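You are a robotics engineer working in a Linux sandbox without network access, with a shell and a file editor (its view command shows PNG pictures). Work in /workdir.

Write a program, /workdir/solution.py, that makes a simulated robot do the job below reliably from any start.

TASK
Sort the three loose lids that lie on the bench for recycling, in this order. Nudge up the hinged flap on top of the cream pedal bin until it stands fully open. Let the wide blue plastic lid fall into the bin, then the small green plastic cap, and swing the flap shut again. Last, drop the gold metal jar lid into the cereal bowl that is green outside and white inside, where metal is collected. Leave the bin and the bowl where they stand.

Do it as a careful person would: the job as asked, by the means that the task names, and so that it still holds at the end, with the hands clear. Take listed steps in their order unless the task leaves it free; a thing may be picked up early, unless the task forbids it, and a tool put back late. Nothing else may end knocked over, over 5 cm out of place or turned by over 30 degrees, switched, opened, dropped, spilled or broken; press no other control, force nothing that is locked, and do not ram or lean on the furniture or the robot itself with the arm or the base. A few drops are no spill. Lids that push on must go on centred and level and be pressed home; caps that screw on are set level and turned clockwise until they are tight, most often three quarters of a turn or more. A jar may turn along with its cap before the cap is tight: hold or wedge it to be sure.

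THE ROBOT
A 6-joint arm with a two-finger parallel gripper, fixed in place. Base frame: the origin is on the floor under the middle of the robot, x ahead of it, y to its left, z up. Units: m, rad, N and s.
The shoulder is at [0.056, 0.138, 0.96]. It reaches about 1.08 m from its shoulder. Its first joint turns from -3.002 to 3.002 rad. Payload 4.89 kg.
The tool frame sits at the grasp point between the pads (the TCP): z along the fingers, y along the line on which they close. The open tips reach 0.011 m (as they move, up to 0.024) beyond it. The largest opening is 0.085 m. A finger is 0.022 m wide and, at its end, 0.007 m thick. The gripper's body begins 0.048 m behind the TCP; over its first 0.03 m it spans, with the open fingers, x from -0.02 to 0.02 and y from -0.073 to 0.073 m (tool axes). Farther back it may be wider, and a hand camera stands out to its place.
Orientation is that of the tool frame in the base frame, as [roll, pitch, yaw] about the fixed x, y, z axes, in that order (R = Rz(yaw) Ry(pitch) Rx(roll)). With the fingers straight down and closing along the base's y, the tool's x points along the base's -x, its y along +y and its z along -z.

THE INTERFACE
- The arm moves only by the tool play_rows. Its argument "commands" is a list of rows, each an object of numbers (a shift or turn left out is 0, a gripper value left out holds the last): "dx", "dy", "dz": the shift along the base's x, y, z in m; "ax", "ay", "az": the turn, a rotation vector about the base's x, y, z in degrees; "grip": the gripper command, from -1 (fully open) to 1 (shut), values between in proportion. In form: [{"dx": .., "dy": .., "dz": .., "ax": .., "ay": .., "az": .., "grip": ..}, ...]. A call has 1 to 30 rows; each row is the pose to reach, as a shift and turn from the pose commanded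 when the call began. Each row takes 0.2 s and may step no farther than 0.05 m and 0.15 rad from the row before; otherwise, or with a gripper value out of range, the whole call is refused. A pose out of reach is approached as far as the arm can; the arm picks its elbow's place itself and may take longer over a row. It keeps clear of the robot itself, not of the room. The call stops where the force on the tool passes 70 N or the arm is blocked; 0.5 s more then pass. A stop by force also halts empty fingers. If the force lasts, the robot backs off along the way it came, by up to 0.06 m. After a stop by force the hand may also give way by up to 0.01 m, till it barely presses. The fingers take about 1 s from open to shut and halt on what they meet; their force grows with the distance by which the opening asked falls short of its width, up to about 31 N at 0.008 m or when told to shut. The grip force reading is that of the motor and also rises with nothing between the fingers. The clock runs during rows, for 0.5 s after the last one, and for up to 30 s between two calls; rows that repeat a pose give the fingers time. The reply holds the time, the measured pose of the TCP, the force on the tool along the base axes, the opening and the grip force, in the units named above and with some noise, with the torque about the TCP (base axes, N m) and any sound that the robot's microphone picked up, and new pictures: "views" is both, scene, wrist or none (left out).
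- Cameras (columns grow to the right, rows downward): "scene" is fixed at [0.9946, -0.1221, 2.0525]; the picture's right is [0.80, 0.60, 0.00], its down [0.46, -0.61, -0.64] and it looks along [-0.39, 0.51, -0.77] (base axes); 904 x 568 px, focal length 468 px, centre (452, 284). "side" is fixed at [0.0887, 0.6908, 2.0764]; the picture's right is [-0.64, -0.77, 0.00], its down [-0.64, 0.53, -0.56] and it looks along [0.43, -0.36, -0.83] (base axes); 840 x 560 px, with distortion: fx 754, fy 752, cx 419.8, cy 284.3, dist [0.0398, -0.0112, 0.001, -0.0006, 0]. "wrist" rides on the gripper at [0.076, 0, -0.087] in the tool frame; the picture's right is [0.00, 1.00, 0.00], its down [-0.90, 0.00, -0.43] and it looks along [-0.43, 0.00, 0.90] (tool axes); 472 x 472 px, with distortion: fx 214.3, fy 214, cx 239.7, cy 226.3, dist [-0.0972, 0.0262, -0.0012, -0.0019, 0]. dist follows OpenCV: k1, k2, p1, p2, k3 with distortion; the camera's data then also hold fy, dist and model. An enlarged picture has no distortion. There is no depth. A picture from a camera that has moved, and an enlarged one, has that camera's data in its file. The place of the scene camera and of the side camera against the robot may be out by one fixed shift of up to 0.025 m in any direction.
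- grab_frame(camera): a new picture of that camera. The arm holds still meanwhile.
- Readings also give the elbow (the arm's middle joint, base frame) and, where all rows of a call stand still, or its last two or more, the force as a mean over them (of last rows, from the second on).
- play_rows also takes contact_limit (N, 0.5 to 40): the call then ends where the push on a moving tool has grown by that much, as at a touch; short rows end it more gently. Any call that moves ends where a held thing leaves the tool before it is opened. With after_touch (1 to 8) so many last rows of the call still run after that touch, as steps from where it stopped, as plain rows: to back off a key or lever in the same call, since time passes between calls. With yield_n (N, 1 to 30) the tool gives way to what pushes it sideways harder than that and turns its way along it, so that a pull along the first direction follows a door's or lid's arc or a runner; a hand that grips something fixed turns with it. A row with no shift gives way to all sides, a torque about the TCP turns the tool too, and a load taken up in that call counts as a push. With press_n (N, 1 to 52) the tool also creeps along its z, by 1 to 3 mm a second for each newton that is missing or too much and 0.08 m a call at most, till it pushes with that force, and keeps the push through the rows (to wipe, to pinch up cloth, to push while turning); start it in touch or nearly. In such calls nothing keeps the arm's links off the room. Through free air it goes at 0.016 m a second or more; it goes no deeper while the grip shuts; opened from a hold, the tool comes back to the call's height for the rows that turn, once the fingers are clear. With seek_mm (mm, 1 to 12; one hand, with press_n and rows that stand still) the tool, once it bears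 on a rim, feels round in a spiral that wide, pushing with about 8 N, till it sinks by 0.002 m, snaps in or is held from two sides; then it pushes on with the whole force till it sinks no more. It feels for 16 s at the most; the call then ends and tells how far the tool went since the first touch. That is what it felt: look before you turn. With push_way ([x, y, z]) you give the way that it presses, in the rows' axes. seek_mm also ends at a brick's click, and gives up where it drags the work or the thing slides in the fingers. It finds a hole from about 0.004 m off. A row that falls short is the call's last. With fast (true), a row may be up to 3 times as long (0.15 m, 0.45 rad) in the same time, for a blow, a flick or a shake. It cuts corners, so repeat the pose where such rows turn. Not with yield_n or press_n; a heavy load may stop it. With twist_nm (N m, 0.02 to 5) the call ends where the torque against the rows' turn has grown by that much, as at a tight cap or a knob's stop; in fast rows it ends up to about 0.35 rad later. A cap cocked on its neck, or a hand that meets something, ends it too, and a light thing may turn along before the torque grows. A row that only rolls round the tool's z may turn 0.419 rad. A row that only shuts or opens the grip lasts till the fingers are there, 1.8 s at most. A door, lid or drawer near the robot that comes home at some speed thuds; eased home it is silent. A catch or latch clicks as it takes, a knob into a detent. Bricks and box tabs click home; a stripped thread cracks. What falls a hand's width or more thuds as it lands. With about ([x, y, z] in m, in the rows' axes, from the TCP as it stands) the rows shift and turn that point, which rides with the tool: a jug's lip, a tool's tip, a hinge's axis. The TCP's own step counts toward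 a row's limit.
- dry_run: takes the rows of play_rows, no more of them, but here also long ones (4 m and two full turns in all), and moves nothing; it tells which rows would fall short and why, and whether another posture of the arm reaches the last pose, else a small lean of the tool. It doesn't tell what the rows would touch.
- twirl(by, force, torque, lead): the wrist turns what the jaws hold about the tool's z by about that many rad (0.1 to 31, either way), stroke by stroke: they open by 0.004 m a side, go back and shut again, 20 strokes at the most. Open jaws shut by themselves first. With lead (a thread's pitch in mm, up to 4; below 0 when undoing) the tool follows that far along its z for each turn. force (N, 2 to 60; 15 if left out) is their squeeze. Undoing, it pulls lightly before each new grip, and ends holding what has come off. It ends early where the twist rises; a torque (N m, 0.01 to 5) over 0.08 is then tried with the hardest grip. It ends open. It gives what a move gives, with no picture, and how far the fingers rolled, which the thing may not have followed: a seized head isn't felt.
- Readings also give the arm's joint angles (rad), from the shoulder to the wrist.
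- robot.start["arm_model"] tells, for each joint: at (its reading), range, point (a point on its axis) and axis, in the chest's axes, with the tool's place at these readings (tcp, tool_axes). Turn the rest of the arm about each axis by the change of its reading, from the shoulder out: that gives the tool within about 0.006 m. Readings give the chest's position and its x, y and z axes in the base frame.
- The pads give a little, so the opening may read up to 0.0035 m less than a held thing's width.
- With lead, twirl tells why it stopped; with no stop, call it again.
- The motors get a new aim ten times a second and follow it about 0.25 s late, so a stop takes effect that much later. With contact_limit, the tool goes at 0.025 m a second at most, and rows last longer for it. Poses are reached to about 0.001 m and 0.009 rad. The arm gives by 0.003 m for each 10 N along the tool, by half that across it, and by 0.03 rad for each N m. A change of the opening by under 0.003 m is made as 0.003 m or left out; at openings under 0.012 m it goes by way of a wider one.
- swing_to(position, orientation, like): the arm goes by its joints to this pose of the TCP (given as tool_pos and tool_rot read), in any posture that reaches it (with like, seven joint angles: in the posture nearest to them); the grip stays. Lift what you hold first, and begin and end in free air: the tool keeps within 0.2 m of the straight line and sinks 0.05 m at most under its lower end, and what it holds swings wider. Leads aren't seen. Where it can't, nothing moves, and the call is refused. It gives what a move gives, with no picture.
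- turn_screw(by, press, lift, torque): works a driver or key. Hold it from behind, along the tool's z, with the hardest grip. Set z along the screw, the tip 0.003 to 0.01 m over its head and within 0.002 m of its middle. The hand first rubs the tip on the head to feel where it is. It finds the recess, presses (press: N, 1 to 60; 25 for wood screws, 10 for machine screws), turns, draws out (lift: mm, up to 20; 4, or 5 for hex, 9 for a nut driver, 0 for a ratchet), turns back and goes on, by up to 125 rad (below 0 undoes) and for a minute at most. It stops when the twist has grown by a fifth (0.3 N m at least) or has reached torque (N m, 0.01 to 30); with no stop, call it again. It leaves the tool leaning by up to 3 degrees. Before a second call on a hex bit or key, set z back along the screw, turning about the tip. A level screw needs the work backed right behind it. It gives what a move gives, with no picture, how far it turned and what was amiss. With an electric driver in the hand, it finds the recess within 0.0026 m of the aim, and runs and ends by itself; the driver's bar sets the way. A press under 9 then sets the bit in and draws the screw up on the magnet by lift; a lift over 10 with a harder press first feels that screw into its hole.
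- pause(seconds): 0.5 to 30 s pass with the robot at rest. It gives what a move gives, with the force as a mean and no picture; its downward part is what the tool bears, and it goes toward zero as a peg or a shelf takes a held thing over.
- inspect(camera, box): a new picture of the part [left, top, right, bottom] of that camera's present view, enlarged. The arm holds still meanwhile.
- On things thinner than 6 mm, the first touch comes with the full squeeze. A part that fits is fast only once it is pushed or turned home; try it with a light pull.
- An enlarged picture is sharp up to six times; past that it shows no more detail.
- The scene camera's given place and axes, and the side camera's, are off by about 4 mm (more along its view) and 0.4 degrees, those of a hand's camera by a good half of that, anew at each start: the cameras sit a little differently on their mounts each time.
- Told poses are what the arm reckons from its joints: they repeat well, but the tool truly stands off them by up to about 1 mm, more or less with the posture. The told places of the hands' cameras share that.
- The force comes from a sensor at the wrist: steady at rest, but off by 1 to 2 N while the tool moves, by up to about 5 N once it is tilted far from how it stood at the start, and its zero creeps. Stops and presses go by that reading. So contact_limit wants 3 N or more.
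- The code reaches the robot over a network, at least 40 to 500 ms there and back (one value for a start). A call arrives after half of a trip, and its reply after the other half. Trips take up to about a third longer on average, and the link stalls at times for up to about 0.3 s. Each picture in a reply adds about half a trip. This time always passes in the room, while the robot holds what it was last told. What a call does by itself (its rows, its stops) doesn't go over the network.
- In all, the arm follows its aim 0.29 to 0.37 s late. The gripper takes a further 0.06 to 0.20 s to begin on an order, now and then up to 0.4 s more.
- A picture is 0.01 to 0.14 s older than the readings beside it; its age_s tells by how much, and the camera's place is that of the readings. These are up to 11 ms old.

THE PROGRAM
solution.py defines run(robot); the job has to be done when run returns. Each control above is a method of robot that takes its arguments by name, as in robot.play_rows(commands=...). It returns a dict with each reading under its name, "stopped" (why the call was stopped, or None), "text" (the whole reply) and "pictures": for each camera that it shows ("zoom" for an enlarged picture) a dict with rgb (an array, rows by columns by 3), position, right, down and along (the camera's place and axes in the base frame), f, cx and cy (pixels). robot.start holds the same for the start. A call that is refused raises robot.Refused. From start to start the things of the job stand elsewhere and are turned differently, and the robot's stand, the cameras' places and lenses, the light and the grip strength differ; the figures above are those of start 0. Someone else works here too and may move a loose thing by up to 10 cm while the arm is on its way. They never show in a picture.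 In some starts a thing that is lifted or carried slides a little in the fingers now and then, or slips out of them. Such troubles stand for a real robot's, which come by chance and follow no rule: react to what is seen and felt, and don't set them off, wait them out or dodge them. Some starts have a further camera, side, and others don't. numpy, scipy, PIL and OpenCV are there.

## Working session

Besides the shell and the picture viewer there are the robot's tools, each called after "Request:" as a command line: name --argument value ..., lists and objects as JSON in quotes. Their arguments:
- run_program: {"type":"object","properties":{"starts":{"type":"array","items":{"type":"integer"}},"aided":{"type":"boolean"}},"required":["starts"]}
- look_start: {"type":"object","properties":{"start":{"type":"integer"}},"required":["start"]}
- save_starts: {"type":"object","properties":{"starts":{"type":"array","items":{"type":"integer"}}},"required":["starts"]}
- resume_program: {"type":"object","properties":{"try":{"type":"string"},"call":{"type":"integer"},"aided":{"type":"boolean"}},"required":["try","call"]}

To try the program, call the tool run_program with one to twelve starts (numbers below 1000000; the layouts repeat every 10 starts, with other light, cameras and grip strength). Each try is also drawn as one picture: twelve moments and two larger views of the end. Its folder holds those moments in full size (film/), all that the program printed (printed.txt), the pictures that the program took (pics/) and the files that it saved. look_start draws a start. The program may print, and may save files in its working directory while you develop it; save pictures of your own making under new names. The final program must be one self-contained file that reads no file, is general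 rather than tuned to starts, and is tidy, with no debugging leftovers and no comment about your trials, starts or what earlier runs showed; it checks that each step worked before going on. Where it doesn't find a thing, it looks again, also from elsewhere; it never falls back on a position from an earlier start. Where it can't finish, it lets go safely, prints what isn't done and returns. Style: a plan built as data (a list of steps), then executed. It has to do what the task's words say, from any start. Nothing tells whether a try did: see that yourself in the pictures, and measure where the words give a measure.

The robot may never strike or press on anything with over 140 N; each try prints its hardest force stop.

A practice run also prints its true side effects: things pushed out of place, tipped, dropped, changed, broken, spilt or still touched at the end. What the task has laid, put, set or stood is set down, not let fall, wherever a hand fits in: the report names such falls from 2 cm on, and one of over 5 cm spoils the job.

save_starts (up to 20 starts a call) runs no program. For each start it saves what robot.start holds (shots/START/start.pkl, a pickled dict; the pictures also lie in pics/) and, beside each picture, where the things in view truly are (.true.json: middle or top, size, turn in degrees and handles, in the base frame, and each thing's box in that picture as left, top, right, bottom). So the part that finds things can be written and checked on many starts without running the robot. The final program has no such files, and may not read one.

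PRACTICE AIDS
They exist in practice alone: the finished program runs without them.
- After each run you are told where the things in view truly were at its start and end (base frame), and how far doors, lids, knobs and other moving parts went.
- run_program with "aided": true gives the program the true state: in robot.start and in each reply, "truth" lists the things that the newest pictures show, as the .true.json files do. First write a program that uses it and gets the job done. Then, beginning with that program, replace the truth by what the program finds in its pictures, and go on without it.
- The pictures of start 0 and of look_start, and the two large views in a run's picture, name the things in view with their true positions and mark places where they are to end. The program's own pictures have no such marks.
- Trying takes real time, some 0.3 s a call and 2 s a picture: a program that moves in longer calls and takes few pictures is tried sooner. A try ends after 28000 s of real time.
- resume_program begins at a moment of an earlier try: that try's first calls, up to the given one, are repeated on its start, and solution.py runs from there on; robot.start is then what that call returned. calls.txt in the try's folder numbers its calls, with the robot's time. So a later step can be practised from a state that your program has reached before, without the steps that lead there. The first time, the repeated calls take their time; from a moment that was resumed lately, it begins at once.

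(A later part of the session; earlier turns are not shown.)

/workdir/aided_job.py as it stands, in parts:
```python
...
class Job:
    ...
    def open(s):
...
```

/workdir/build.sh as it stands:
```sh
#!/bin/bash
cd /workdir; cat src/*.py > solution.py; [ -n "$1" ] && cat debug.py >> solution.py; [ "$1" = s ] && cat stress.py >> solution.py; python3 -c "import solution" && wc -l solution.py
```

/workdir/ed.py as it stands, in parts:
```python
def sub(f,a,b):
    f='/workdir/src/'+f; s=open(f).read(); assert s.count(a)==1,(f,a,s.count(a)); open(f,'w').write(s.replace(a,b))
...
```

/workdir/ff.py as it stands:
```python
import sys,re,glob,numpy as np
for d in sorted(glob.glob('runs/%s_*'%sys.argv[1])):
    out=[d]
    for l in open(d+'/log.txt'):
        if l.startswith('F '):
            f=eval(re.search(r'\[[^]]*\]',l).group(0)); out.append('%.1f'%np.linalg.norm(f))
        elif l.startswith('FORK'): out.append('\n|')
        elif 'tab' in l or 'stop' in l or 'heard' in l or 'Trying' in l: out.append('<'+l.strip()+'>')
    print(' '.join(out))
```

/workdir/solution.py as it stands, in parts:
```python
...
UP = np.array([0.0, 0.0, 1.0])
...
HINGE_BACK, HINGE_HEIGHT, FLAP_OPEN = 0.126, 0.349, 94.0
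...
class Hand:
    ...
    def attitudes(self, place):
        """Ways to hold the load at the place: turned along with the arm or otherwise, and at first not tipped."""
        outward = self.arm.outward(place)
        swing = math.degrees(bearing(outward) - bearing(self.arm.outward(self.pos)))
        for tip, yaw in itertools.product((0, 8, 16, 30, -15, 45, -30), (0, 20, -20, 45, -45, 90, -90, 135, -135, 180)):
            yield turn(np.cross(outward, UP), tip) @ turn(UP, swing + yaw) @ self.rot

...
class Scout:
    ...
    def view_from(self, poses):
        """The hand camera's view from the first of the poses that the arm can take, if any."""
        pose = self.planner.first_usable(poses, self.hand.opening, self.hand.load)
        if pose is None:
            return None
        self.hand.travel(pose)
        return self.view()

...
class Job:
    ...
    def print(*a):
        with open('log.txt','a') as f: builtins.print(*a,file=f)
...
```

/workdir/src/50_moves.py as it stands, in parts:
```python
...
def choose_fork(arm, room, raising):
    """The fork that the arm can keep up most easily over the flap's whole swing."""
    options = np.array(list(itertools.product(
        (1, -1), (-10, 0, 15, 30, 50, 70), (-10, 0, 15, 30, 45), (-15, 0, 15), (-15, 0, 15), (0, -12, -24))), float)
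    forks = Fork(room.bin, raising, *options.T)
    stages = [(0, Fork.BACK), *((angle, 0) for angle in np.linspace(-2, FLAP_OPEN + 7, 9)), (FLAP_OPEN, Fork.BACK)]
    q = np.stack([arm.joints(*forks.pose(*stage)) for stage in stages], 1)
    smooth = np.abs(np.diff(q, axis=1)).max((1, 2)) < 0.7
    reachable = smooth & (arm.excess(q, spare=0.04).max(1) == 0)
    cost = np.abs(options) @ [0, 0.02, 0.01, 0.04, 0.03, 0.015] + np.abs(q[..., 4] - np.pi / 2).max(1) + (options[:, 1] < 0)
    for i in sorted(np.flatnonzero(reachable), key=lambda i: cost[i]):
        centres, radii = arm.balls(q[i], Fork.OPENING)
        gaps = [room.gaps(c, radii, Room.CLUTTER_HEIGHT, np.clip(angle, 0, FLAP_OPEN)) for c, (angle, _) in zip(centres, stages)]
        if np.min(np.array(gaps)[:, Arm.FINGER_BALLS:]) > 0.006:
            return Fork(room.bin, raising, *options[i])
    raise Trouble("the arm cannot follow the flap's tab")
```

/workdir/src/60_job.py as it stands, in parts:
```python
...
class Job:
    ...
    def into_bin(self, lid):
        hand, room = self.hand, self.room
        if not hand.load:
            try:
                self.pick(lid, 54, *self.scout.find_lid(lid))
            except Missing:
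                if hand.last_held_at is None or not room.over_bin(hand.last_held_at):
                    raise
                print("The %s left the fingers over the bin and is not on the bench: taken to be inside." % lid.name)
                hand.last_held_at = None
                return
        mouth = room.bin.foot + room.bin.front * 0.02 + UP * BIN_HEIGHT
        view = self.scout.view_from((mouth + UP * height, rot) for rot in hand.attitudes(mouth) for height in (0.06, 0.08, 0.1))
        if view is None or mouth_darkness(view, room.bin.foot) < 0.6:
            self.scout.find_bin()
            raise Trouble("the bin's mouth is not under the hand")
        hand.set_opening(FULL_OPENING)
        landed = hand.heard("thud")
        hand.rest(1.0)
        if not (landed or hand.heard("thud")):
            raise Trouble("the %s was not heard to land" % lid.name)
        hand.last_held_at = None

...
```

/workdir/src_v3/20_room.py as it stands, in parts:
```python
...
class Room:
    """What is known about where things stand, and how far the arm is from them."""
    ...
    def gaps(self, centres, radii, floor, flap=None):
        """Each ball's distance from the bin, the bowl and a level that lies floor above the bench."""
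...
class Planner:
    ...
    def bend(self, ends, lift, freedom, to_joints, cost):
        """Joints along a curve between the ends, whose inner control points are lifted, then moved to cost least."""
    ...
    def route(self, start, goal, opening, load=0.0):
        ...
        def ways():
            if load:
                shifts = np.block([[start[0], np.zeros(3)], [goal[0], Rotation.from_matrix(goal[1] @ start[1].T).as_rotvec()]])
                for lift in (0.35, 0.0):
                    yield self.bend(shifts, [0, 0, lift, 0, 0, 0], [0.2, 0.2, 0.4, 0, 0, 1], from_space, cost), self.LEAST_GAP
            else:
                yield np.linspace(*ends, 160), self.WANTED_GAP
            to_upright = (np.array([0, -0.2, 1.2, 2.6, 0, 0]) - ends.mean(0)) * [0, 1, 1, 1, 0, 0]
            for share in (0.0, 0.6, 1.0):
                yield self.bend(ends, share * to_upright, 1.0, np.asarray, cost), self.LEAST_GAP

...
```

Request:
run_program --starts '[48,41,43,45,46,49]' --aided true

```text
start 48: the program ran to its end; ended at 130 s after 76 calls; force stops 0; side effects: none; picture: runs/021_start48/film.png
truly, at the start (base frame, m): pedal bin lid middle [0.438, 0.499, 1.263], turned to -0.0 degrees (shut 0.0, open 94.0); lid middle [0.87, 0.163, 0.913], turned -45.0 degrees; pedal bin middle [0.438, 0.5, 1.072], turned 47.0 degrees; lid middle [0.7, 0.276, 0.909], turned -45.0 degrees; lid middle [0.799, 0.233, 0.907], turned -45.0 degrees; cereal bowl middle [0.908, 0.447, 0.934], turned 86.0 degrees; pedal middle [0.547, 0.398, 0.939], turned to -0.0 degrees (shut 0.0, open 6.0)
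truly, at the end (base frame, m): pedal bin lid middle [0.439, 0.5, 1.263], turned to -0.0 degrees (shut 0.0, open 94.0); lid middle [0.87, 0.163, 0.913], turned -45.0 degrees; pedal bin middle [0.438, 0.501, 1.072], turned 47.0 degrees; lid middle [0.7, 0.276, 0.909], turned -45.0 degrees; lid middle [0.799, 0.233, 0.907], turned -45.0 degrees; cereal bowl middle [0.908, 0.447, 0.934], turned 86.0 degrees; pedal middle [0.548, 0.399, 0.939], turned to -0.0 degrees (shut 0.0, open 6.0)
truly, parts that move: pedal bin lid turns from 0 (shut) to 94 (open) degrees: -0 at the start, -0 to 94 on the way, -0 at the end; pedal turns from 0 (shut) to 6 (open) degrees: -0 at the start, -0 to -0 on the way, -0 at the end; kettle lid turns from 0 (shut) to 82 (open) degrees: -0 at the start, -0 to -0 on the way, -0 at the end; kitchen scale tare button slides from 0 (shut) to 2 (open) mm: -0 at the start, -0 to -0 on the way, -0 at the end
All steps are done.

start 41: the program ran to its end; ended at 120 s after 73 calls; force stops 0; side effects: none; picture: runs/021_start41/film.png
truly, at the start (base frame, m): pedal bin lid middle [0.623, -0.268, 1.263], turned to -0.0 degrees (shut 0.0, open 94.0); lid middle [0.269, -0.622, 0.913], turned -135.0 degrees; pedal bin middle [0.622, -0.269, 1.072], turned 135.0 degrees; lid middle [0.382, -0.453, 0.909], turned -135.0 degrees; lid middle [0.339, -0.552, 0.907], turned -135.0 degrees; cereal bowl middle [0.61, -0.578, 0.934], turned 126.0 degrees; pedal middle [0.728, -0.163, 0.939], turned to -0.0 degrees (shut 0.0, open 6.0)
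truly, at the end (base frame, m): pedal bin lid middle [0.623, -0.268, 1.263], turned to -0.0 degrees (shut 0.0, open 94.0); lid middle [0.269, -0.622, 0.913], turned -135.0 degrees; pedal bin middle [0.622, -0.269, 1.072], turned 135.0 degrees; lid middle [0.382, -0.453, 0.909], turned -135.0 degrees; lid middle [0.339, -0.552, 0.907], turned -135.0 degrees; cereal bowl middle [0.61, -0.578, 0.934], turned 126.0 degrees; toaster browning dial middle [0.906, -0.27, 0.938], turned to 100.0 degrees (shut 0.0, open 250.0); mug middle [0.721, -0.41, 0.947], turned -165.0 degrees
truly, parts that move: pedal bin lid turns from 0 (shut) to 94 (open) degrees: -0 at the start, -0 to 94 on the way, -0 at the end; pedal turns from 0 (shut) to 6 (open) degrees: -0 at the start, -0 to -0 on the way, -0 at the end; kettle lid turns from 0 (shut) to 82 (open) degrees: -0 at the start, -0 to -0 on the way, -0 at the end; kitchen scale tare button slides from 0 (shut) to 2 (open) mm: -0 at the start, -0 to -0 on the way, -0 at the end; kettle switch turns from 0 (shut) to 14 (open) degrees: 0 at the start, 0 to 0 on the way, 0 at the end; towel drawer slides from 0 (shut) to 380 (open) mm: 0 at the start, 0 to 0 on the way, 0 at the end; toaster browning dial turns from 0 (shut) to 250 (open) degrees: 100 at the start, 100 to 100 on the way, 100 at the end; toaster cancel button slides from 0 (shut) to 2 (open) mm: -0 at the start, -0 to -0 on the way, -0 at the end
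All steps are done.

start 43: the program ran to its end; ended at 128 s after 78 calls; force stops 0; side effects: none; picture: runs/021_start43/film.png
truly, at the start (base frame, m): pedal bin lid middle [0.674, 0.132, 1.263], turned to -0.0 degrees (shut 0.0, open 94.0); lid middle [0.73, -0.35, 0.913], turned -90.0 degrees; pedal bin middle [0.674, 0.131, 1.072], turned 176.0 degrees; lid middle [0.69, -0.15, 0.909], turned -90.0 degrees; lid middle [0.73, -0.25, 0.907], turned -90.0 degrees; cereal bowl middle [0.927, -0.249, 0.934], turned 66.0 degrees; pedal middle [0.684, 0.281, 0.939], turned to -0.0 degrees (shut 0.0, open 6.0)
truly, at the end (base frame, m): pedal bin lid middle [0.674, 0.132, 1.263], turned to -0.0 degrees (shut 0.0, open 94.0); lid middle [0.73, -0.35, 0.913], turned -90.0 degrees; pedal bin middle [0.674, 0.131, 1.072], turned 176.0 degrees; lid middle [0.69, -0.15, 0.909], turned -90.0 degrees; lid middle [0.73, -0.25, 0.907], turned -90.0 degrees; cereal bowl middle [0.927, -0.249, 0.934], turned 66.0 degrees; pedal middle [0.684, 0.281, 0.939], turned to -0.0 degrees (shut 0.0, open 6.0)
truly, parts that move: pedal bin lid turns from 0 (shut) to 94 (open) degrees: -0 at the start, -0 to 94 on the way, -0 at the end; pedal turns from 0 (shut) to 6 (open) degrees: -0 at the start, -0 to -0 on the way, -0 at the end; kitchen scale tare button slides from 0 (shut) to 2 (open) mm: -0 at the start, -0 to -0 on the way, -0 at the end; kettle lid turns from 0 (shut) to 82 (open) degrees: -0 at the start, -0 to -0 on the way, -0 at the end; toaster browning dial turns from 0 (shut) to 250 (open) degrees: 100 at the start, 100 to 100 on the way, 100 at the end; toaster cancel button slides from 0 (shut) to 2 (open) mm: -0 at the start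, -0 to -0 on the way, -0 at the end
All steps are done.

start 45: the program ran to its end; ended at 118 s after 73 calls; force stops 0; side effects: none; picture: runs/021_start45/film.png
truly, at the start (base frame, m): pedal bin lid middle [0.404, 0.533, 1.263], turned to -0.0 degrees (shut 0.0, open 94.0); lid middle [0.87, 0.163, 0.913], turned -45.0 degrees; pedal bin middle [0.405, 0.532, 1.072], turned -138.0 degrees; lid middle [0.7, 0.276, 0.909], turned -45.0 degrees; lid middle [0.799, 0.233, 0.907], turned -45.0 degrees; cereal bowl middle [0.81, 0.447, 0.934], turned 88.0 degrees
truly, at the end (base frame, m): pedal bin lid middle [0.404, 0.533, 1.263], turned to -0.0 degrees (shut 0.0, open 94.0); lid middle [0.87, 0.163, 0.913], turned -45.0 degrees; pedal bin middle [0.405, 0.532, 1.072], turned -138.0 degrees; lid middle [0.7, 0.276, 0.909], turned -45.0 degrees; lid middle [0.799, 0.233, 0.907], turned -45.0 degrees; cereal bowl middle [0.81, 0.447, 0.934], turned 88.0 degrees; pedal middle [0.305, 0.644, 0.939], turned to -0.0 degrees (shut 0.0, open 6.0)
truly, parts that move: pedal bin lid turns from 0 (shut) to 94 (open) degrees: -0 at the start, -0 to 94 on the way, -0 at the end; kettle lid turns from 0 (shut) to 82 (open) degrees: -0 at the start, -0 to -0 on the way, -0 at the end; kitchen scale tare button slides from 0 (shut) to 2 (open) mm: -0 at the start, -0 to -0 on the way, -0 at the end; pedal turns from 0 (shut) to 6 (open) degrees: -0 at the start, -0 to -0 on the way, -0 at the end; toaster browning dial turns from 0 (shut) to 250 (open) degrees: 100 at the start, 100 to 100 on the way, 100 at the end; toaster cancel button slides from 0 (shut) to 2 (open) mm: -0 at the start, -0 to -0 on the way, -0 at the end
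All steps are done.

start 46: the program ran to its end; ended at 121 s after 71 calls; force stops 0; side effects: none; picture: runs/021_start46/film.png
truly, at the start (base frame, m): pedal bin lid middle [0.672, 0.05, 1.263], turned to -0.0 degrees (shut 0.0, open 94.0); lid middle [0.73, -0.5, 0.913], turned -90.0 degrees; pedal bin middle [0.672, 0.051, 1.072], turned -10.0 degrees; lid middle [0.69, -0.3, 0.909], turned -90.0 degrees; lid middle [0.73, -0.4, 0.907], turned -90.0 degrees; cereal bowl middle [0.938, -0.405, 0.934], turned -43.0 degrees; pedal middle [0.646, -0.097, 0.939], turned to -0.0 degrees (shut 0.0, open 6.0)
truly, at the end (base frame, m): pedal bin lid middle [0.672, 0.05, 1.263], turned to -0.0 degrees (shut 0.0, open 94.0); lid middle [0.73, -0.5, 0.913], turned -90.0 degrees; pedal bin middle [0.672, 0.051, 1.072], turned -10.0 degrees; lid middle [0.69, -0.3, 0.909], turned -90.0 degrees; lid middle [0.73, -0.4, 0.907], turned -90.0 degrees; cereal bowl middle [0.938, -0.405, 0.934], turned -43.0 degrees; pedal middle [0.646, -0.097, 0.939], turned to -0.0 degrees (shut 0.0, open 6.0)
truly, parts that move: pedal bin lid turns from 0 (shut) to 94 (open) degrees: -0 at the start, -0 to 94 on the way, -0 at the end; pedal turns from 0 (shut) to 6 (open) degrees: -0 at the start, -0 to -0 on the way, -0 at the end; kitchen scale tare button slides from 0 (shut) to 2 (open) mm: -0 at the start, -0 to -0 on the way, -0 at the end; kettle lid turns from 0 (shut) to 82 (open) degrees: -0 at the start, -0 to -0 on the way, -0 at the end
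All steps are done.

start 49: the program ran to its end; ended at 166 s after 82 calls; force stops 0; side effects: none; picture: runs/021_start49/film.png
truly, at the start (base frame, m): pedal bin lid middle [0.445, 0.517, 1.263], turned to -0.0 degrees (shut 0.0, open 94.0); lid middle [0.799, 0.163, 0.913], turned -45.0 degrees; pedal bin middle [0.445, 0.516, 1.072], turned -135.0 degrees; lid middle [0.629, 0.276, 0.909], turned -45.0 degrees; lid middle [0.728, 0.233, 0.907], turned -45.0 degrees; cereal bowl middle [0.849, 0.438, 0.934], turned 42.0 degrees
truly, at the end (base frame, m): pedal bin lid middle [0.445, 0.517, 1.263], turned to -0.0 degrees (shut 0.0, open 94.0); lid middle [0.799, 0.163, 0.913], turned -45.0 degrees; pedal bin middle [0.445, 0.516, 1.072], turned -135.0 degrees; lid middle [0.629, 0.276, 0.909], turned -45.0 degrees; lid middle [0.728, 0.233, 0.907], turned -45.0 degrees; cereal bowl middle [0.849, 0.438, 0.934], turned 42.0 degrees; pedal middle [0.339, 0.622, 0.939], turned to -0.0 degrees (shut 0.0, open 6.0); toaster browning dial middle [0.447, 0.8, 0.938], turned to 100.0 degrees (shut 0.0, open 250.0); mug middle [0.587, 0.615, 0.947], turned -75.0 degrees
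truly, parts that move: pedal bin lid turns from 0 (shut) to 94 (open) degrees: -0 at the start, -0 to 94 on the way, -0 at the end; kitchen scale tare button slides from 0 (shut) to 2 (open) mm: -0 at the start, -0 to -0 on the way, -0 at the end; kettle lid turns from 0 (shut) to 82 (open) degrees: -0 at the start, -0 to -0 on the way, -0 at the end; pedal turns from 0 (shut) to 6 (open) degrees: -0 at the start, -0 to -0 on the way, -0 at the end; toaster browning dial turns from 0 (shut) to 250 (open) degrees: 100 at the start, 100 to 100 on the way, 100 at the end; toaster cancel button slides from 0 (shut) to 2 (open) mm: -0 at the start, -0 to -0 on the way, -0 at the end; toaster lever slides from 0 (shut) to 76 (open) mm: -0 at the start, -0 to -0 on the way, -0 at the end
All steps are done.
```

```bash
cd /workdir && python ff.py 021
```

```text
runs/021_start41 <spot_shut_tab -0.002 0.45> 
| 1.4 2.5 1.7 2.1 1.4 1.9 1.5 2.8 2.1 1.8 2.3 1.6 1.6 1.4 1.8 2.1 2.3 <stop 96.5> 2.5 2.6 2.4 <spot_open_tab 93.0 0.43> <spot_open_tab 92.8 0.40> 
| 2.5 2.0 2.1 2.2 2.5 1.9 3.0 1.0 2.1 2.0 1.8 1.6 1.5 2.2 2.6 <spot_shut_tab -0.001 0.44>
runs/021_start43 <spot_shut_tab 0.001 0.45> 
| 6.1 6.9 6.9 6.8 6.5 6.7 6.2 6.2 6.3 5.7 5.9 5.8 6.2 6.1 5.6 5.6 5.7 6.9 9.9 <stop 97.5> 5.5 6.0 5.2 <spot_open_tab 93.9 0.37> <spot_open_tab 93.9 0.40> 
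| 5.3 5.3 5.7 6.4 5.6 6.4 6.4 6.2 6.3 5.9 6.8 6.7 5.4 6.1 5.4 5.5 <spot_shut_tab 0.002 0.43>
runs/021_start45 <spot_shut_tab -0.006 0.40> 
| 4.3 4.3 4.2 4.1 3.3 4.1 3.8 3.7 3.7 3.6 3.4 2.9 3.5 3.5 4.0 3.7 3.3 <stop 96.5> 3.6 3.3 3.9 <spot_open_tab 93.0 0.34> <spot_open_tab 92.8 0.39> 
| 3.8 3.7 3.7 3.0 3.1 3.9 3.8 4.3 4.2 3.6 4.1 3.1 3.5 3.0 3.0 <spot_shut_tab -0.003 0.41>
runs/021_start46 <spot_shut_tab 0.001 0.45> 
| 5.8 5.1 5.8 4.8 5.3 4.3 3.7 4.9 4.3 4.2 3.4 4.5 3.9 4.1 4.4 4.7 4.2 <stop 96.5> 4.7 3.5 3.8 <spot_open_tab 93.1 0.35> <spot_open_tab 93.1 0.37> 
| 4.8 4.2 4.0 3.8 3.9 4.4 5.2 4.8 4.7 5.3 4.4 3.4 3.8 4.6 3.8 <spot_shut_tab 0.002 0.45>
runs/021_start48 <spot_shut_tab 0.0 0.42> 
| 2.0 1.6 1.6 1.5 1.6 1.4 2.1 2.2 2.1 2.0 2.2 1.8 1.7 1.8 2.1 2.3 1.5 3.6 <stop 97.0> 2.4 1.8 1.8 <spot_open_tab 93.4 0.38> <spot_open_tab 93.6 0.44> 
| 2.3 2.4 2.5 2.7 2.8 2.3 2.1 2.1 3.0 1.9 2.1 1.8 2.5 2.4 2.0 1.6 <spot_shut_tab 0.001 0.42>
runs/021_start49 <spot_shut_tab 0.002 0.43> 
| 2.1 1.6 1.4 1.4 1.4 0.7 0.3 0.5 0.5 0.6 0.9 0.1 0.6 0.4 0.9 0.3 0.8 0.2 0.6 0.7 1.8 <stop 98.5> 0.9 1.4 1.2 <spot_open_tab 95.1 0.46> <spot_open_tab 95.2 0.45> 
| 0.9 1.0 0.4 0.8 0.9 0.5 1.3 1.2 1.4 1.4 1.3 1.4 1.1 1.1 0.6 0.9 <spot_shut_tab 0.003 0.43>
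```

```bash
cd /workdir && grep -v '^F ' runs/021_start49/log.txt; ./build.sh; awk 'length>120{print FILENAME": "FNR": "length}' solution.py; python -m pyflakes solution.py 2>&1 | head
```

```text
      spot_bin [0.45, 0.51, 0.924] 0.55 [0.487, 0.038, 0.666] 0.22 eye[1.01, 0.09, 2.06]
      spot_bin [0.938, -0.008, 0.949] 0.26 [1.046, -0.206, 0.909] 0.24 eye[0.4, 0.17, 1.47]
      spot_bin [0.45, 0.517, 0.921] 0.25 [0.754, 0.767, 0.732] 0.19 eye[0.44, -0.12, 2.06]
      spot_bin [0.444, 0.519, 0.902] 0.67 [0.443, 0.52, 0.919] 0.19 eye[0.25, 0.31, 1.49]
      mouth 0.00
      spot_front 134.0
      spot_bowl [0.85, 0.442, 0.902] 0.50 eye[1.01, 0.09, 2.06]
      spot_bowl [0.851, 0.444, 0.902] 0.59 eye[0.25, 0.31, 1.49]
      spot_bowl [0.861, 0.447, 0.902] 0.54 eye[0.44, -0.12, 2.06]
      spot_bowl [0.85, 0.441, 0.902] 0.56 eye[0.69, 0.38, 1.2]
      spot_bin [0.444, 0.519, 0.902] 0.68 [0.444, 0.518, 0.901] 0.22 eye[0.25, 0.32, 1.47]
      mouth 0.00
      choose_fork [1.0, 1.0, 0.0, 30.0, 0.0, 0.0, -12.0]
      spot_shut_tab 0.002 0.43
FORK
      stop 98.5
      spot_open_tab 95.1 0.46
      spot_bin [0.446, 0.521, 0.898] 0.69 [0.608, 0.321, 0.772] 0.23 eye[0.25, 0.32, 1.47]
      mouth 1.00
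      choose_fork [0.0, 1.0, 0.0, 30.0, 0.0, 0.0, -12.0]
      spot_open_tab 95.2 0.45
FORK
      spot_shut_tab 0.003 0.43
All steps are done.
1218 solution.py
solution.py: 331: 127
solution.py: 333: 126
solution.py: 770: 124
solution.py: 773: 129
solution.py: 1134: 128
python3.13: No module named pyflakes
```

```bash
cd /workdir && python - <<'EOF'
from ed import *
sub('20_room.py','''                shifts = np.block([[start[0], np.zeros(3)], [goal[0], Rotation.from_matrix(goal[1] @ start[1].T).as_rotvec()]])
                for lift in (0.35, 0.0):
                    yield self.bend(shifts, [0, 0, lift, 0, 0, 0], [0.2, 0.2, 0.4, 0, 0, 1], from_space, cost), self.LEAST_GAP
''','''                twist = Rotation.from_matrix(goal[1] @ start[1].T).as_rotvec()
                poses, freedom = np.block([[start[0], np.zeros(3)], [goal[0], twist]]), [0.2, 0.2, 0.4, 0, 0, 1]
                for lift in (0.35, 0.0):
                    yield self.bend(poses, [0, 0, lift, 0, 0, 0], freedom, from_space, cost), self.LEAST_GAP
''')
sub('50_moves.py','''    cost = np.abs(options) @ [0, 0.02, 0.01, 0.04, 0.03, 0.015] + np.abs(q[..., 4] - np.pi / 2).max(1) + (options[:, 1] < 0)
''','''    skew = np.abs(options) @ [0, 0.02, 0.01, 0.04, 0.03, 0.015] + (options[:, 1] < 0)
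    cost = skew + np.abs(q[..., 4] - np.pi / 2).max(1)
''')
sub('50_moves.py','''        gaps = [room.gaps(c, radii, Room.CLUTTER_HEIGHT, np.clip(angle, 0, FLAP_OPEN)) for c, (angle, _) in zip(centres, stages)]
''','''        gaps = [room.gaps(balls, radii, Room.CLUTTER_HEIGHT, np.clip(angle, 0, FLAP_OPEN))
                for balls, (angle, _) in zip(centres, stages)]
''')
sub('60_job.py','''        view = self.scout.view_from((mouth + UP * height, rot) for rot in hand.attitudes(mouth) for height in (0.06, 0.08, 0.1))
''','''        view = self.scout.view_from((mouth + UP * height, rot)
                                    for rot in hand.attitudes(mouth) for height in (0.06, 0.08, 0.1))
''')
EOF
./build.sh; awk 'length>120{print FILENAME": "FNR": "length}' solution.py
python - <<'EOF'
import ast,re,collections
s=open('/workdir/solution.py').read(); t=ast.parse(s)
cnt=collections.Counter(re.findall(r'[A-Za-z_]\w*',s))
names=set()
for n in ast.walk(t):
    if isinstance(n,(ast.FunctionDef,ast.ClassDef)): names.add(n.name)
    if isinstance(n,ast.Name) and isinstance(n.ctx,ast.Store): names.add(n.id)
    if isinstance(n,ast.Attribute) and isinstance(n.ctx,ast.Store): names.add(n.attr)
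    if isinstance(n,ast.alias): names.add(n.asname or n.name)
    if isinstance(n,ast.arg): names.add(n.arg)
print([n for n in names if cnt[n]<2])
for f in ast.walk(t):
    if isinstance(f,ast.FunctionDef):
        st={n.id for n in ast.walk(f) if isinstance(n,ast.Name) and isinstance(n.ctx,ast.Store)}|{a.arg for a in f.args.args}
        ld={n.id for n in ast.walk(f) if isinstance(n,ast.Name) and isinstance(n.ctx,ast.Load)}
        if st-ld-{'_'}: print(f.name,st-ld)
EOF
tail -c 300 solution.py; grep -n -B1 -A1 '^# ----' solution.py | head -60
```

```text
1222 solution.py
['run']
rouble))
                job.hand.rest(2.0)
        return False

    for done, step in enumerate(PLAN):
        if not succeeds(step):
            succeeds(LET_GO)
            print("Not done: %s." % "; ".join(rest.words for rest in PLAN[done:]))
            return
    print("All steps are done.")
44-
45:# ---------------------------------------------------------------- geometry
46-
--
187-
188:# ---------------------------------------------------------------- the room and ways through it
189-
--
347-
348:# ---------------------------------------------------------------- moving the robot
349-
--
437-
438:# ---------------------------------------------------------------- pictures
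439-
--
576-
577:# ---------------------------------------------------------------- seeing the bin
578-
--
659-
660:# ---------------------------------------------------------------- seeing the bowl and the lids
661-
--
730-
731:# ---------------------------------------------------------------- the fingers at the flap's tab
732-
--
781-
782:# ---------------------------------------------------------------- the fingers at a lid
783-
--
863-
864:# ---------------------------------------------------------------- looking for things
865-
--
996-
997:# ---------------------------------------------------------------- the job
998-
```

Request:
run_program --starts '[200,201,202,203,204,205,206,207,208,209]'

```text
start 200: the program ran to its end; ended at 277 s after 137 calls; force stops 0; side effects: none; picture: runs/022_start200/film.png
truly, at the start (base frame, m): pedal bin lid middle [0.48, 0.482, 1.263], turned to -0.0 degrees (shut 0.0, open 94.0); lid middle [0.834, 0.127, 0.913], turned -45.0 degrees; pedal bin middle [0.481, 0.481, 1.072], turned -135.0 degrees; lid middle [0.665, 0.24, 0.909], turned -45.0 degrees; lid middle [0.764, 0.198, 0.907], turned -45.0 degrees; cereal bowl middle [0.938, 0.351, 0.934], turned 68.0 degrees
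truly, at the end (base frame, m): pedal bin lid middle [0.48, 0.482, 1.263], turned to -0.0 degrees (shut 0.0, open 94.0); pedal bin middle [0.481, 0.481, 1.072], turned -135.0 degrees; lid middle [0.94, 0.352, 0.915], turned -36.0 degrees; cereal bowl middle [0.938, 0.351, 0.934], turned 68.0 degrees; kitchen scale tare button middle [1.032, 0.473, 0.919], slid to -0.0 (shut 0.0, open 0.002); mug middle [1.054, 0.163, 0.947], turned 155.0 degrees; sink stopper middle [1.124, 0.304, 0.917], turned -45.0 degrees; kettle lid middle [0.823, 0.704, 1.115], turned to -0.0 degrees (shut 0.0, open 82.0); kitchen scale middle [1.054, 0.573, 0.909], turned -45.0 degrees; measuring jug middle [1.209, 0.46, 0.972], turned -45.0 degrees; kettle middle [0.804, 0.724, 1.014], turned 135.0 degrees; mug middle [0.622, 0.58, 0.947], turned -75.0 degrees
truly, parts that move: pedal bin lid turns from 0 (shut) to 94 (open) degrees: -0 at the start, -0 to 94 on the way, -0 at the end; kitchen scale tare button slides from 0 (shut) to 2 (open) mm: -0 at the start, -0 to -0 on the way, -0 at the end; kettle lid turns from 0 (shut) to 82 (open) degrees: -0 at the start, -0 to -0 on the way, -0 at the end; pedal turns from 0 (shut) to 6 (open) degrees: -0 at the start, -0 to -0 on the way, -0 at the end; toaster browning dial turns from 0 (shut) to 250 (open) degrees: 100 at the start, 100 to 100 on the way, 100 at the end; toaster cancel button slides from 0 (shut) to 2 (open) mm: -0 at the start, -0 to -0 on the way, -0 at the end; toaster lever slides from 0 (shut) to 76 (open) mm: -0 at the start, -0 to -0 on the way, -0 at the end; cutlery drawer slides from 0 (shut) to 380 (open) mm: 0.1 at the start, 0.1 to 0.1 on the way, 0.1 at the end
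All steps are done.

start 201: the program ran to its end; ended at 322 s after 130 calls; force stops 0; side effects: none; picture: runs/022_start201/film.png
truly, at the start (base frame, m): pedal bin lid middle [0.623, -0.268, 1.263], turned to -0.0 degrees (shut 0.0, open 94.0); lid middle [0.269, -0.622, 0.913], turned -135.0 degrees; pedal bin middle [0.622, -0.269, 1.072], turned 135.0 degrees; lid middle [0.382, -0.453, 0.909], turned -135.0 degrees; lid middle [0.339, -0.552, 0.907], turned -135.0 degrees; cereal bowl middle [0.61, -0.578, 0.934], turned 126.0 degrees; pedal middle [0.728, -0.163, 0.939], turned to -0.0 degrees (shut 0.0, open 6.0)
truly, at the end (base frame, m): pedal bin lid middle [0.623, -0.268, 1.263], turned to -0.0 degrees (shut 0.0, open 94.0); pedal bin middle [0.622, -0.269, 1.072], turned 135.0 degrees; lid middle [0.608, -0.584, 0.917], turned -115.0 degrees; cereal bowl middle [0.61, -0.578, 0.934], turned 126.0 degrees; kettle lid middle [0.845, -0.611, 1.115], turned to -0.0 degrees (shut 0.0, open 82.0); kitchen scale tare button middle [0.614, -0.82, 0.919], slid to -0.0 (shut 0.0, open 0.002); mug middle [0.721, -0.41, 0.947], turned -165.0 degrees; kettle middle [0.865, -0.591, 1.014], turned 45.0 degrees; kitchen scale middle [0.714, -0.841, 0.909], turned -135.0 degrees; kettle base middle [0.843, -0.614, 0.911], turned 45.0 degrees; sink stopper middle [0.445, -0.912, 0.917], turned -135.0 degrees; mug middle [0.304, -0.841, 0.947], turned 65.0 degrees; measuring jug middle [0.601, -0.997, 0.972], turned -135.0 degrees; kettle base plug middle [0.925, -0.826, 1.06], turned -135.0 degrees
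truly, parts that move: pedal bin lid turns from 0 (shut) to 94 (open) degrees: -0 at the start, -0 to 94 on the way, -0 at the end; pedal turns from 0 (shut) to 6 (open) degrees: -0 at the start, -0 to -0 on the way, -0 at the end; kettle lid turns from 0 (shut) to 82 (open) degrees: -0 at the start, -0 to -0 on the way, -0 at the end; kitchen scale tare button slides from 0 (shut) to 2 (open) mm: -0 at the start, -0 to -0 on the way, -0 at the end; kettle switch turns from 0 (shut) to 14 (open) degrees: 0 at the start, 0 to 0 on the way, 0 at the end; toaster browning dial turns from 0 (shut) to 250 (open) degrees: 100 at the start, 100 to 100 on the way, 100 at the end; toaster cancel button slides from 0 (shut) to 2 (open) mm: -0 at the start, -0 to -0 on the way, -0 at the end; toaster lever slides from 0 (shut) to 76 (open) mm: -0 at the start, -0 to -0 on the way, -0 at the end
All steps are done.

start 202: the program ran to its end; ended at 289 s after 132 calls; force stops 0; side effects: none; picture: runs/022_start202/film.png
truly, at the start (base frame, m): pedal bin lid middle [0.515, 0.517, 1.263], turned to -0.0 degrees (shut 0.0, open 94.0); lid middle [0.87, 0.163, 0.913], turned -45.0 degrees; pedal bin middle [0.516, 0.516, 1.072], turned -135.0 degrees; lid middle [0.7, 0.276, 0.909], turned -45.0 degrees; lid middle [0.799, 0.233, 0.907], turned -45.0 degrees; cereal bowl middle [0.873, 0.416, 0.934], turned 59.0 degrees
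truly, at the end (base frame, m): pedal bin lid middle [0.515, 0.517, 1.263], turned to -0.0 degrees (shut 0.0, open 94.0); pedal bin middle [0.516, 0.516, 1.072], turned -135.0 degrees; lid middle [0.879, 0.417, 0.917], turned -32.0 degrees; cereal bowl middle [0.873, 0.416, 0.934], turned 59.0 degrees; mug middle [1.089, 0.198, 0.947], turned 155.0 degrees; kitchen scale tare button middle [1.067, 0.508, 0.919], slid to -0.0 (shut 0.0, open 0.002); sink stopper middle [1.16, 0.339, 0.917], turned -45.0 degrees; mug middle [0.658, 0.615, 0.947], turned -75.0 degrees; kettle lid middle [0.858, 0.739, 1.115], turned to -0.0 degrees (shut 0.0, open 82.0)
truly, parts that move: pedal bin lid turns from 0 (shut) to 94 (open) degrees: -0 at the start, -0 to 94 on the way, -0 at the end; kettle lid turns from 0 (shut) to 82 (open) degrees: -0 at the start, -0 to -0 on the way, -0 at the end; kitchen scale tare button slides from 0 (shut) to 2 (open) mm: -0 at the start, -0 to -0 on the way, -0 at the end; pedal turns from 0 (shut) to 6 (open) degrees: -0 at the start, -0 to -0 on the way, -0 at the end; toaster browning dial turns from 0 (shut) to 250 (open) degrees: 100 at the start, 100 to 100 on the way, 100 at the end; toaster cancel button slides from 0 (shut) to 2 (open) mm: -0 at the start, -0 to -0 on the way, -0 at the end; toaster lever slides from 0 (shut) to 76 (open) mm: -0 at the start, -0 to -0 on the way, -0 at the end; kettle switch turns from 0 (shut) to 14 (open) degrees: 0 at the start, 0 to 0 on the way, 0 at the end
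All steps are done.

start 203: the program ran to its end; ended at 265 s after 133 calls; force stops 0; side effects: none; picture: runs/022_start203/film.png
truly, at the start (base frame, m): pedal bin lid middle [0.674, 0.132, 1.263], turned to -0.0 degrees (shut 0.0, open 94.0); lid middle [0.73, -0.35, 0.913], turned -90.0 degrees; pedal bin middle [0.674, 0.131, 1.072], turned 176.0 degrees; lid middle [0.69, -0.15, 0.909], turned -90.0 degrees; lid middle [0.73, -0.25, 0.907], turned -90.0 degrees; cereal bowl middle [0.927, -0.249, 0.934], turned 66.0 degrees; pedal middle [0.684, 0.281, 0.939], turned to -0.0 degrees (shut 0.0, open 6.0)
truly, at the end (base frame, m): pedal bin lid middle [0.674, 0.132, 1.263], turned to -0.0 degrees (shut 0.0, open 94.0); pedal bin middle [0.674, 0.131, 1.072], turned 176.0 degrees; lid middle [0.929, -0.251, 0.915], turned -80.0 degrees; cereal bowl middle [0.927, -0.249, 0.934], turned 66.0 degrees; mug middle [0.91, -0.48, 0.947], turned 110.0 degrees; sink stopper middle [1.06, -0.43, 0.917], turned -90.0 degrees; kitchen scale tare button middle [1.114, -0.245, 0.919], slid to -0.0 (shut 0.0, open 0.002); measuring jug middle [1.23, -0.38, 0.972], turned -90.0 degrees; kitchen scale middle [1.2, -0.19, 0.909], turned -90.0 degrees
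truly, parts that move: pedal bin lid turns from 0 (shut) to 94 (open) degrees: -0 at the start, -0 to 94 on the way, -0 at the end; pedal turns from 0 (shut) to 6 (open) degrees: -0 at the start, -0 to -0 on the way, -0 at the end; kitchen scale tare button slides from 0 (shut) to 2 (open) mm: -0 at the start, -0 to -0 on the way, -0 at the end; kettle lid turns from 0 (shut) to 82 (open) degrees: -0 at the start, -0 to -0 on the way, -0 at the end; toaster browning dial turns from 0 (shut) to 250 (open) degrees: 100 at the start, 100 to 100 on the way, 100 at the end; cutlery drawer slides from 0 (shut) to 380 (open) mm: 0.1 at the start, 0.1 to 0.1 on the way, 0.1 at the end; towel drawer slides from 0 (shut) to 380 (open) mm: 0 at the start, 0 to 0 on the way, 0 at the end
Trying to let the green cap fall into the bin: no clear way for the arm.
All steps are done.

start 204: the program ran to its end; ended at 294 s after 140 calls; force stops 0; side effects: none; picture: runs/022_start204/film.png
truly, at the start (base frame, m): pedal bin lid middle [0.515, 0.446, 1.263], turned to -0.0 degrees (shut 0.0, open 94.0); lid middle [0.87, 0.092, 0.913], turned -45.0 degrees; pedal bin middle [0.516, 0.445, 1.072], turned -135.0 degrees; lid middle [0.7, 0.205, 0.909], turned -45.0 degrees; lid middle [0.799, 0.163, 0.907], turned -45.0 degrees; cereal bowl middle [0.81, 0.347, 0.934], turned -143.0 degrees
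truly, at the end (base frame, m): pedal bin lid middle [0.515, 0.446, 1.263], turned to -0.0 degrees (shut 0.0, open 94.0); pedal bin middle [0.516, 0.445, 1.072], turned -135.0 degrees; lid middle [0.812, 0.349, 0.915], turned -30.0 degrees; cereal bowl middle [0.81, 0.347, 0.934], turned -143.0 degrees; kitchen scale tare button middle [1.067, 0.438, 0.919], slid to -0.0 (shut 0.0, open 0.002); mug middle [1.089, 0.127, 0.947], turned 155.0 degrees; kettle lid middle [0.858, 0.668, 1.115], turned to -0.0 degrees (shut 0.0, open 82.0); mug middle [0.658, 0.544, 0.947], turned -75.0 degrees; sink stopper middle [1.16, 0.269, 0.917], turned -45.0 degrees; kitchen scale middle [1.089, 0.537, 0.909], turned -45.0 degrees; kettle middle [0.839, 0.688, 1.014], turned 135.0 degrees
truly, parts that move: pedal bin lid turns from 0 (shut) to 94 (open) degrees: -0 at the start, -0 to 94 on the way, -0 at the end; kettle lid turns from 0 (shut) to 82 (open) degrees: -0 at the start, -0 to -0 on the way, -0 at the end; pedal turns from 0 (shut) to 6 (open) degrees: -0 at the start, -0 to -0 on the way, -0 at the end; kitchen scale tare button slides from 0 (shut) to 2 (open) mm: -0 at the start, -0 to -0 on the way, -0 at the end; towel drawer slides from 0 (shut) to 380 (open) mm: 0 at the start, 0 to 0 on the way, 0 at the end; toaster browning dial turns from 0 (shut) to 250 (open) degrees: 100 at the start, 100 to 100 on the way, 100 at the end; toaster cancel button slides from 0 (shut) to 2 (open) mm: -0 at the start, -0 to -0 on the way, -0 at the end; toaster lever slides from 0 (shut) to 76 (open) mm: -0 at the start, -0 to -0 on the way, -0 at the end
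All steps are done.

start 205: the program ran to its end; ended at 283 s after 130 calls; force stops 0; side effects: none; picture: runs/022_start205/film.png
truly, at the start (base frame, m): pedal bin lid middle [0.404, 0.533, 1.263], turned to -0.0 degrees (shut 0.0, open 94.0); lid middle [0.87, 0.163, 0.913], turned -45.0 degrees; pedal bin middle [0.405, 0.532, 1.072], turned -138.0 degrees; lid middle [0.7, 0.276, 0.909], turned -45.0 degrees; lid middle [0.799, 0.233, 0.907], turned -45.0 degrees; cereal bowl middle [0.81, 0.447, 0.934], turned 88.0 degrees
truly, at the end (base frame, m): pedal bin lid middle [0.404, 0.533, 1.263], turned to -0.0 degrees (shut 0.0, open 94.0); pedal bin middle [0.405, 0.532, 1.072], turned -138.0 degrees; lid middle [0.813, 0.448, 0.915], turned -28.0 degrees; cereal bowl middle [0.81, 0.447, 0.934], turned 88.0 degrees; mug middle [0.658, 0.615, 0.947], turned -75.0 degrees; kettle lid middle [0.858, 0.739, 1.115], turned to -0.0 degrees (shut 0.0, open 82.0); kitchen scale tare button middle [1.067, 0.508, 0.919], slid to -0.0 (shut 0.0, open 0.002); mug middle [1.089, 0.198, 0.947], turned 155.0 degrees
truly, parts that move: pedal bin lid turns from 0 (shut) to 94 (open) degrees: -0 at the start, -0 to 94 on the way, -0 at the end; kettle lid turns from 0 (shut) to 82 (open) degrees: -0 at the start, -0 to -0 on the way, -0 at the end; kitchen scale tare button slides from 0 (shut) to 2 (open) mm: -0 at the start, -0 to -0 on the way, -0 at the end; towel drawer slides from 0 (shut) to 380 (open) mm: 0 at the start, 0 to 0 on the way, 0 at the end; pedal turns from 0 (shut) to 6 (open) degrees: -0 at the start, -0 to -0 on the way, -0 at the end; toaster browning dial turns from 0 (shut) to 250 (open) degrees: 100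 at the start, 100 to 100 on the way, 100 at the end; toaster cancel button slides from 0 (shut) to 2 (open) mm: -0 at the start, -0 to -0 on the way, -0 at the end; cutlery drawer slides from 0 (shut) to 380 (open) mm: 0.1 at the start, 0.1 to 0.1 on the way, 0.1 at the end
All steps are done.

start 206: the program ran to its end; ended at 260 s after 129 calls; force stops 0; side effects: none; picture: runs/022_start206/film.png
truly, at the start (base frame, m): pedal bin lid middle [0.672, 0.05, 1.263], turned to -0.0 degrees (shut 0.0, open 94.0); lid middle [0.73, -0.5, 0.913], turned -90.0 degrees; pedal bin middle [0.672, 0.051, 1.072], turned -10.0 degrees; lid middle [0.69, -0.3, 0.909], turned -90.0 degrees; lid middle [0.73, -0.4, 0.907], turned -90.0 degrees; cereal bowl middle [0.938, -0.405, 0.934], turned -43.0 degrees; pedal middle [0.646, -0.097, 0.939], turned to -0.0 degrees (shut 0.0, open 6.0)
truly, at the end (base frame, m): pedal bin lid middle [0.671, 0.05, 1.263], turned to -0.0 degrees (shut 0.0, open 94.0); pedal bin middle [0.672, 0.051, 1.072], turned -10.0 degrees; lid middle [0.941, -0.405, 0.915], turned -80.0 degrees; cereal bowl middle [0.938, -0.405, 0.934], turned -43.0 degrees; mug middle [0.91, -0.63, 0.947], turned 110.0 degrees; kitchen scale tare button middle [1.114, -0.395, 0.919], slid to -0.0 (shut 0.0, open 0.002); sink stopper middle [1.06, -0.58, 0.917], turned -90.0 degrees; measuring jug middle [1.23, -0.53, 0.972], turned -90.0 degrees; kitchen scale middle [1.2, -0.34, 0.909], turned -90.0 degrees; kettle lid middle [1.129, -0.085, 1.115], turned to -0.0 degrees (shut 0.0, open 82.0)
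truly, parts that move: pedal bin lid turns from 0 (shut) to 94 (open) degrees: -0 at the start, -0 to 94 on the way, -0 at the end; pedal turns from 0 (shut) to 6 (open) degrees: -0 at the start, -0 to -0 on the way, -0 at the end; kitchen scale tare button slides from 0 (shut) to 2 (open) mm: -0 at the start, -0 to -0 on the way, -0 at the end; kettle lid turns from 0 (shut) to 82 (open) degrees: -0 at the start, -0 to -0 on the way, -0 at the end
All steps are done.

start 207: the program ran to its end; ended at 289 s after 134 calls; force stops 0; side effects: none; picture: runs/022_start207/film.png
truly, at the start (base frame, m): pedal bin lid middle [0.48, 0.482, 1.263], turned to -0.0 degrees (shut 0.0, open 94.0); lid middle [0.834, 0.127, 0.913], turned -45.0 degrees; pedal bin middle [0.481, 0.481, 1.072], turned -135.0 degrees; lid middle [0.665, 0.24, 0.909], turned -45.0 degrees; lid middle [0.764, 0.198, 0.907], turned -45.0 degrees; cereal bowl middle [0.905, 0.362, 0.934], turned -122.0 degrees
truly, at the end (base frame, m): pedal bin lid middle [0.48, 0.482, 1.263], turned to -0.0 degrees (shut 0.0, open 94.0); pedal bin middle [0.481, 0.481, 1.072], turned -135.0 degrees; lid middle [0.909, 0.363, 0.915], turned -34.0 degrees; cereal bowl middle [0.905, 0.362, 0.934], turned -122.0 degrees; mug middle [1.054, 0.163, 0.947], turned 155.0 degrees; kitchen scale tare button middle [1.032, 0.473, 0.919], slid to -0.0 (shut 0.0, open 0.002); sink stopper middle [1.124, 0.304, 0.917], turned -45.0 degrees; kitchen scale middle [1.054, 0.573, 0.909], turned -45.0 degrees; measuring jug middle [1.209, 0.46, 0.972], turned -45.0 degrees; kettle lid middle [0.823, 0.704, 1.115], turned to -0.0 degrees (shut 0.0, open 82.0)
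truly, parts that move: pedal bin lid turns from 0 (shut) to 94 (open) degrees: -0 at the start, -0 to 94 on the way, -0 at the end; kitchen scale tare button slides from 0 (shut) to 2 (open) mm: -0 at the start, -0 to -0 on the way, -0 at the end; kettle lid turns from 0 (shut) to 82 (open) degrees: -0 at the start, -0 to -0 on the way, -0 at the end; pedal turns from 0 (shut) to 6 (open) degrees: -0 at the start, -0 to -0 on the way, -0 at the end; toaster browning dial turns from 0 (shut) to 250 (open) degrees: 100 at the start, 100 to 100 on the way, 100 at the end; toaster cancel button slides from 0 (shut) to 2 (open) mm: -0 at the start, -0 to -0 on the way, -0 at the end; toaster lever slides from 0 (shut) to 76 (open) mm: -0 at the start, -0 to -0 on the way, -0 at the end; cutlery drawer slides from 0 (shut) to 380 (open) mm: 0.1 at the start, 0.1 to 0.1 on the way, 0.1 at the end
All steps are done.

start 208: the program ran to its end; ended at 281 s after 130 calls; force stops 0; side effects: none; picture: runs/022_start208/film.png
truly, at the start (base frame, m): pedal bin lid middle [0.438, 0.499, 1.263], turned to -0.0 degrees (shut 0.0, open 94.0); lid middle [0.87, 0.163, 0.913], turned -45.0 degrees; pedal bin middle [0.438, 0.5, 1.072], turned 47.0 degrees; lid middle [0.7, 0.276, 0.909], turned -45.0 degrees; lid middle [0.799, 0.233, 0.907], turned -45.0 degrees; cereal bowl middle [0.908, 0.447, 0.934], turned 86.0 degrees; pedal middle [0.547, 0.398, 0.939], turned to -0.0 degrees (shut 0.0, open 6.0)
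truly, at the end (base frame, m): pedal bin lid middle [0.438, 0.499, 1.263], turned to -0.0 degrees (shut 0.0, open 94.0); pedal bin middle [0.438, 0.5, 1.072], turned 47.0 degrees; lid middle [0.91, 0.448, 0.915], turned -31.0 degrees; cereal bowl middle [0.908, 0.447, 0.934], turned 86.0 degrees; kettle lid middle [0.858, 0.739, 1.115], turned to -0.0 degrees (shut 0.0, open 82.0); kitchen scale tare button middle [1.067, 0.508, 0.919], slid to -0.0 (shut 0.0, open 0.002); kettle middle [0.839, 0.759, 1.014], turned 135.0 degrees; mug middle [0.658, 0.615, 0.947], turned -75.0 degrees; kitchen scale middle [1.089, 0.608, 0.909], turned -45.0 degrees; sink stopper middle [1.16, 0.339, 0.917], turned -45.0 degrees; mug middle [1.089, 0.198, 0.947], turned 155.0 degrees; kettle base middle [0.861, 0.737, 0.911], turned 135.0 degrees; pedal middle [0.547, 0.398, 0.939], turned to -0.0 degrees (shut 0.0, open 6.0); measuring jug middle [1.245, 0.495, 0.972], turned -45.0 degrees; kettle base plug middle [1.073, 0.819, 1.06], turned -45.0 degrees
truly, parts that move: pedal bin lid turns from 0 (shut) to 94 (open) degrees: -0 at the start, -0 to 94 on the way, -0 at the end; pedal turns from 0 (shut) to 6 (open) degrees: -0 at the start, -0 to -0 on the way, -0 at the end; kitchen scale tare button slides from 0 (shut) to 2 (open) mm: -0 at the start, -0 to -0 on the way, -0 at the end; kettle lid turns from 0 (shut) to 82 (open) degrees: -0 at the start, -0 to -0 on the way, -0 at the end; kettle switch turns from 0 (shut) to 14 (open) degrees: 0 at the start, 0 to 0 on the way, 0 at the end
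All steps are done.

start 209: the program ran to its end; ended at 308 s after 134 calls; force stops 0; side effects: none; picture: runs/022_start209/film.png
truly, at the start (base frame, m): pedal bin lid middle [0.445, 0.517, 1.263], turned to -0.0 degrees (shut 0.0, open 94.0); lid middle [0.799, 0.163, 0.913], turned -45.0 degrees; pedal bin middle [0.445, 0.516, 1.072], turned -135.0 degrees; lid middle [0.629, 0.276, 0.909], turned -45.0 degrees; lid middle [0.728, 0.233, 0.907], turned -45.0 degrees; cereal bowl middle [0.849, 0.438, 0.934], turned 42.0 degrees
truly, at the end (base frame, m): pedal bin lid middle [0.445, 0.517, 1.263], turned to -0.0 degrees (shut 0.0, open 94.0); pedal bin middle [0.445, 0.516, 1.072], turned -135.0 degrees; lid middle [0.852, 0.441, 0.915], turned -32.0 degrees; cereal bowl middle [0.849, 0.438, 0.934], turned 42.0 degrees; kitchen scale tare button middle [0.996, 0.508, 0.919], slid to -0.0 (shut 0.0, open 0.002); mug middle [1.018, 0.198, 0.947], turned 155.0 degrees; sink stopper middle [1.089, 0.339, 0.917], turned -45.0 degrees; kettle lid middle [0.788, 0.739, 1.115], turned to -0.0 degrees (shut 0.0, open 82.0); kitchen scale middle [1.018, 0.608, 0.909], turned -45.0 degrees; mug middle [0.587, 0.615, 0.947], turned -75.0 degrees; measuring jug middle [1.174, 0.495, 0.972], turned -45.0 degrees; kettle middle [0.768, 0.759, 1.014], turned 135.0 degrees
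truly, parts that move: pedal bin lid turns from 0 (shut) to 94 (open) degrees: -0 at the start, -0 to 94 on the way, -0 at the end; kitchen scale tare button slides from 0 (shut) to 2 (open) mm: -0 at the start, -0 to -0 on the way, -0 at the end; kettle lid turns from 0 (shut) to 82 (open) degrees: -0 at the start, -0 to -0 on the way, -0 at the end; pedal turns from 0 (shut) to 6 (open) degrees: -0 at the start, -0 to -0 on the way, -0 at the end; toaster browning dial turns from 0 (shut) to 250 (open) degrees: 100 at the start, 100 to 100 on the way, 100 at the end; toaster cancel button slides from 0 (shut) to 2 (open) mm: -0 at the start, -0 to -0 on the way, -0 at the end; toaster lever slides from 0 (shut) to 76 (open) mm: -0 at the start, -0 to -0 on the way, -0 at the end; cutlery drawer slides from 0 (shut) to 380 (open) mm: 0.1 at the start, 0.1 to 0.1 on the way, 0.1 at the end
All steps are done.
```

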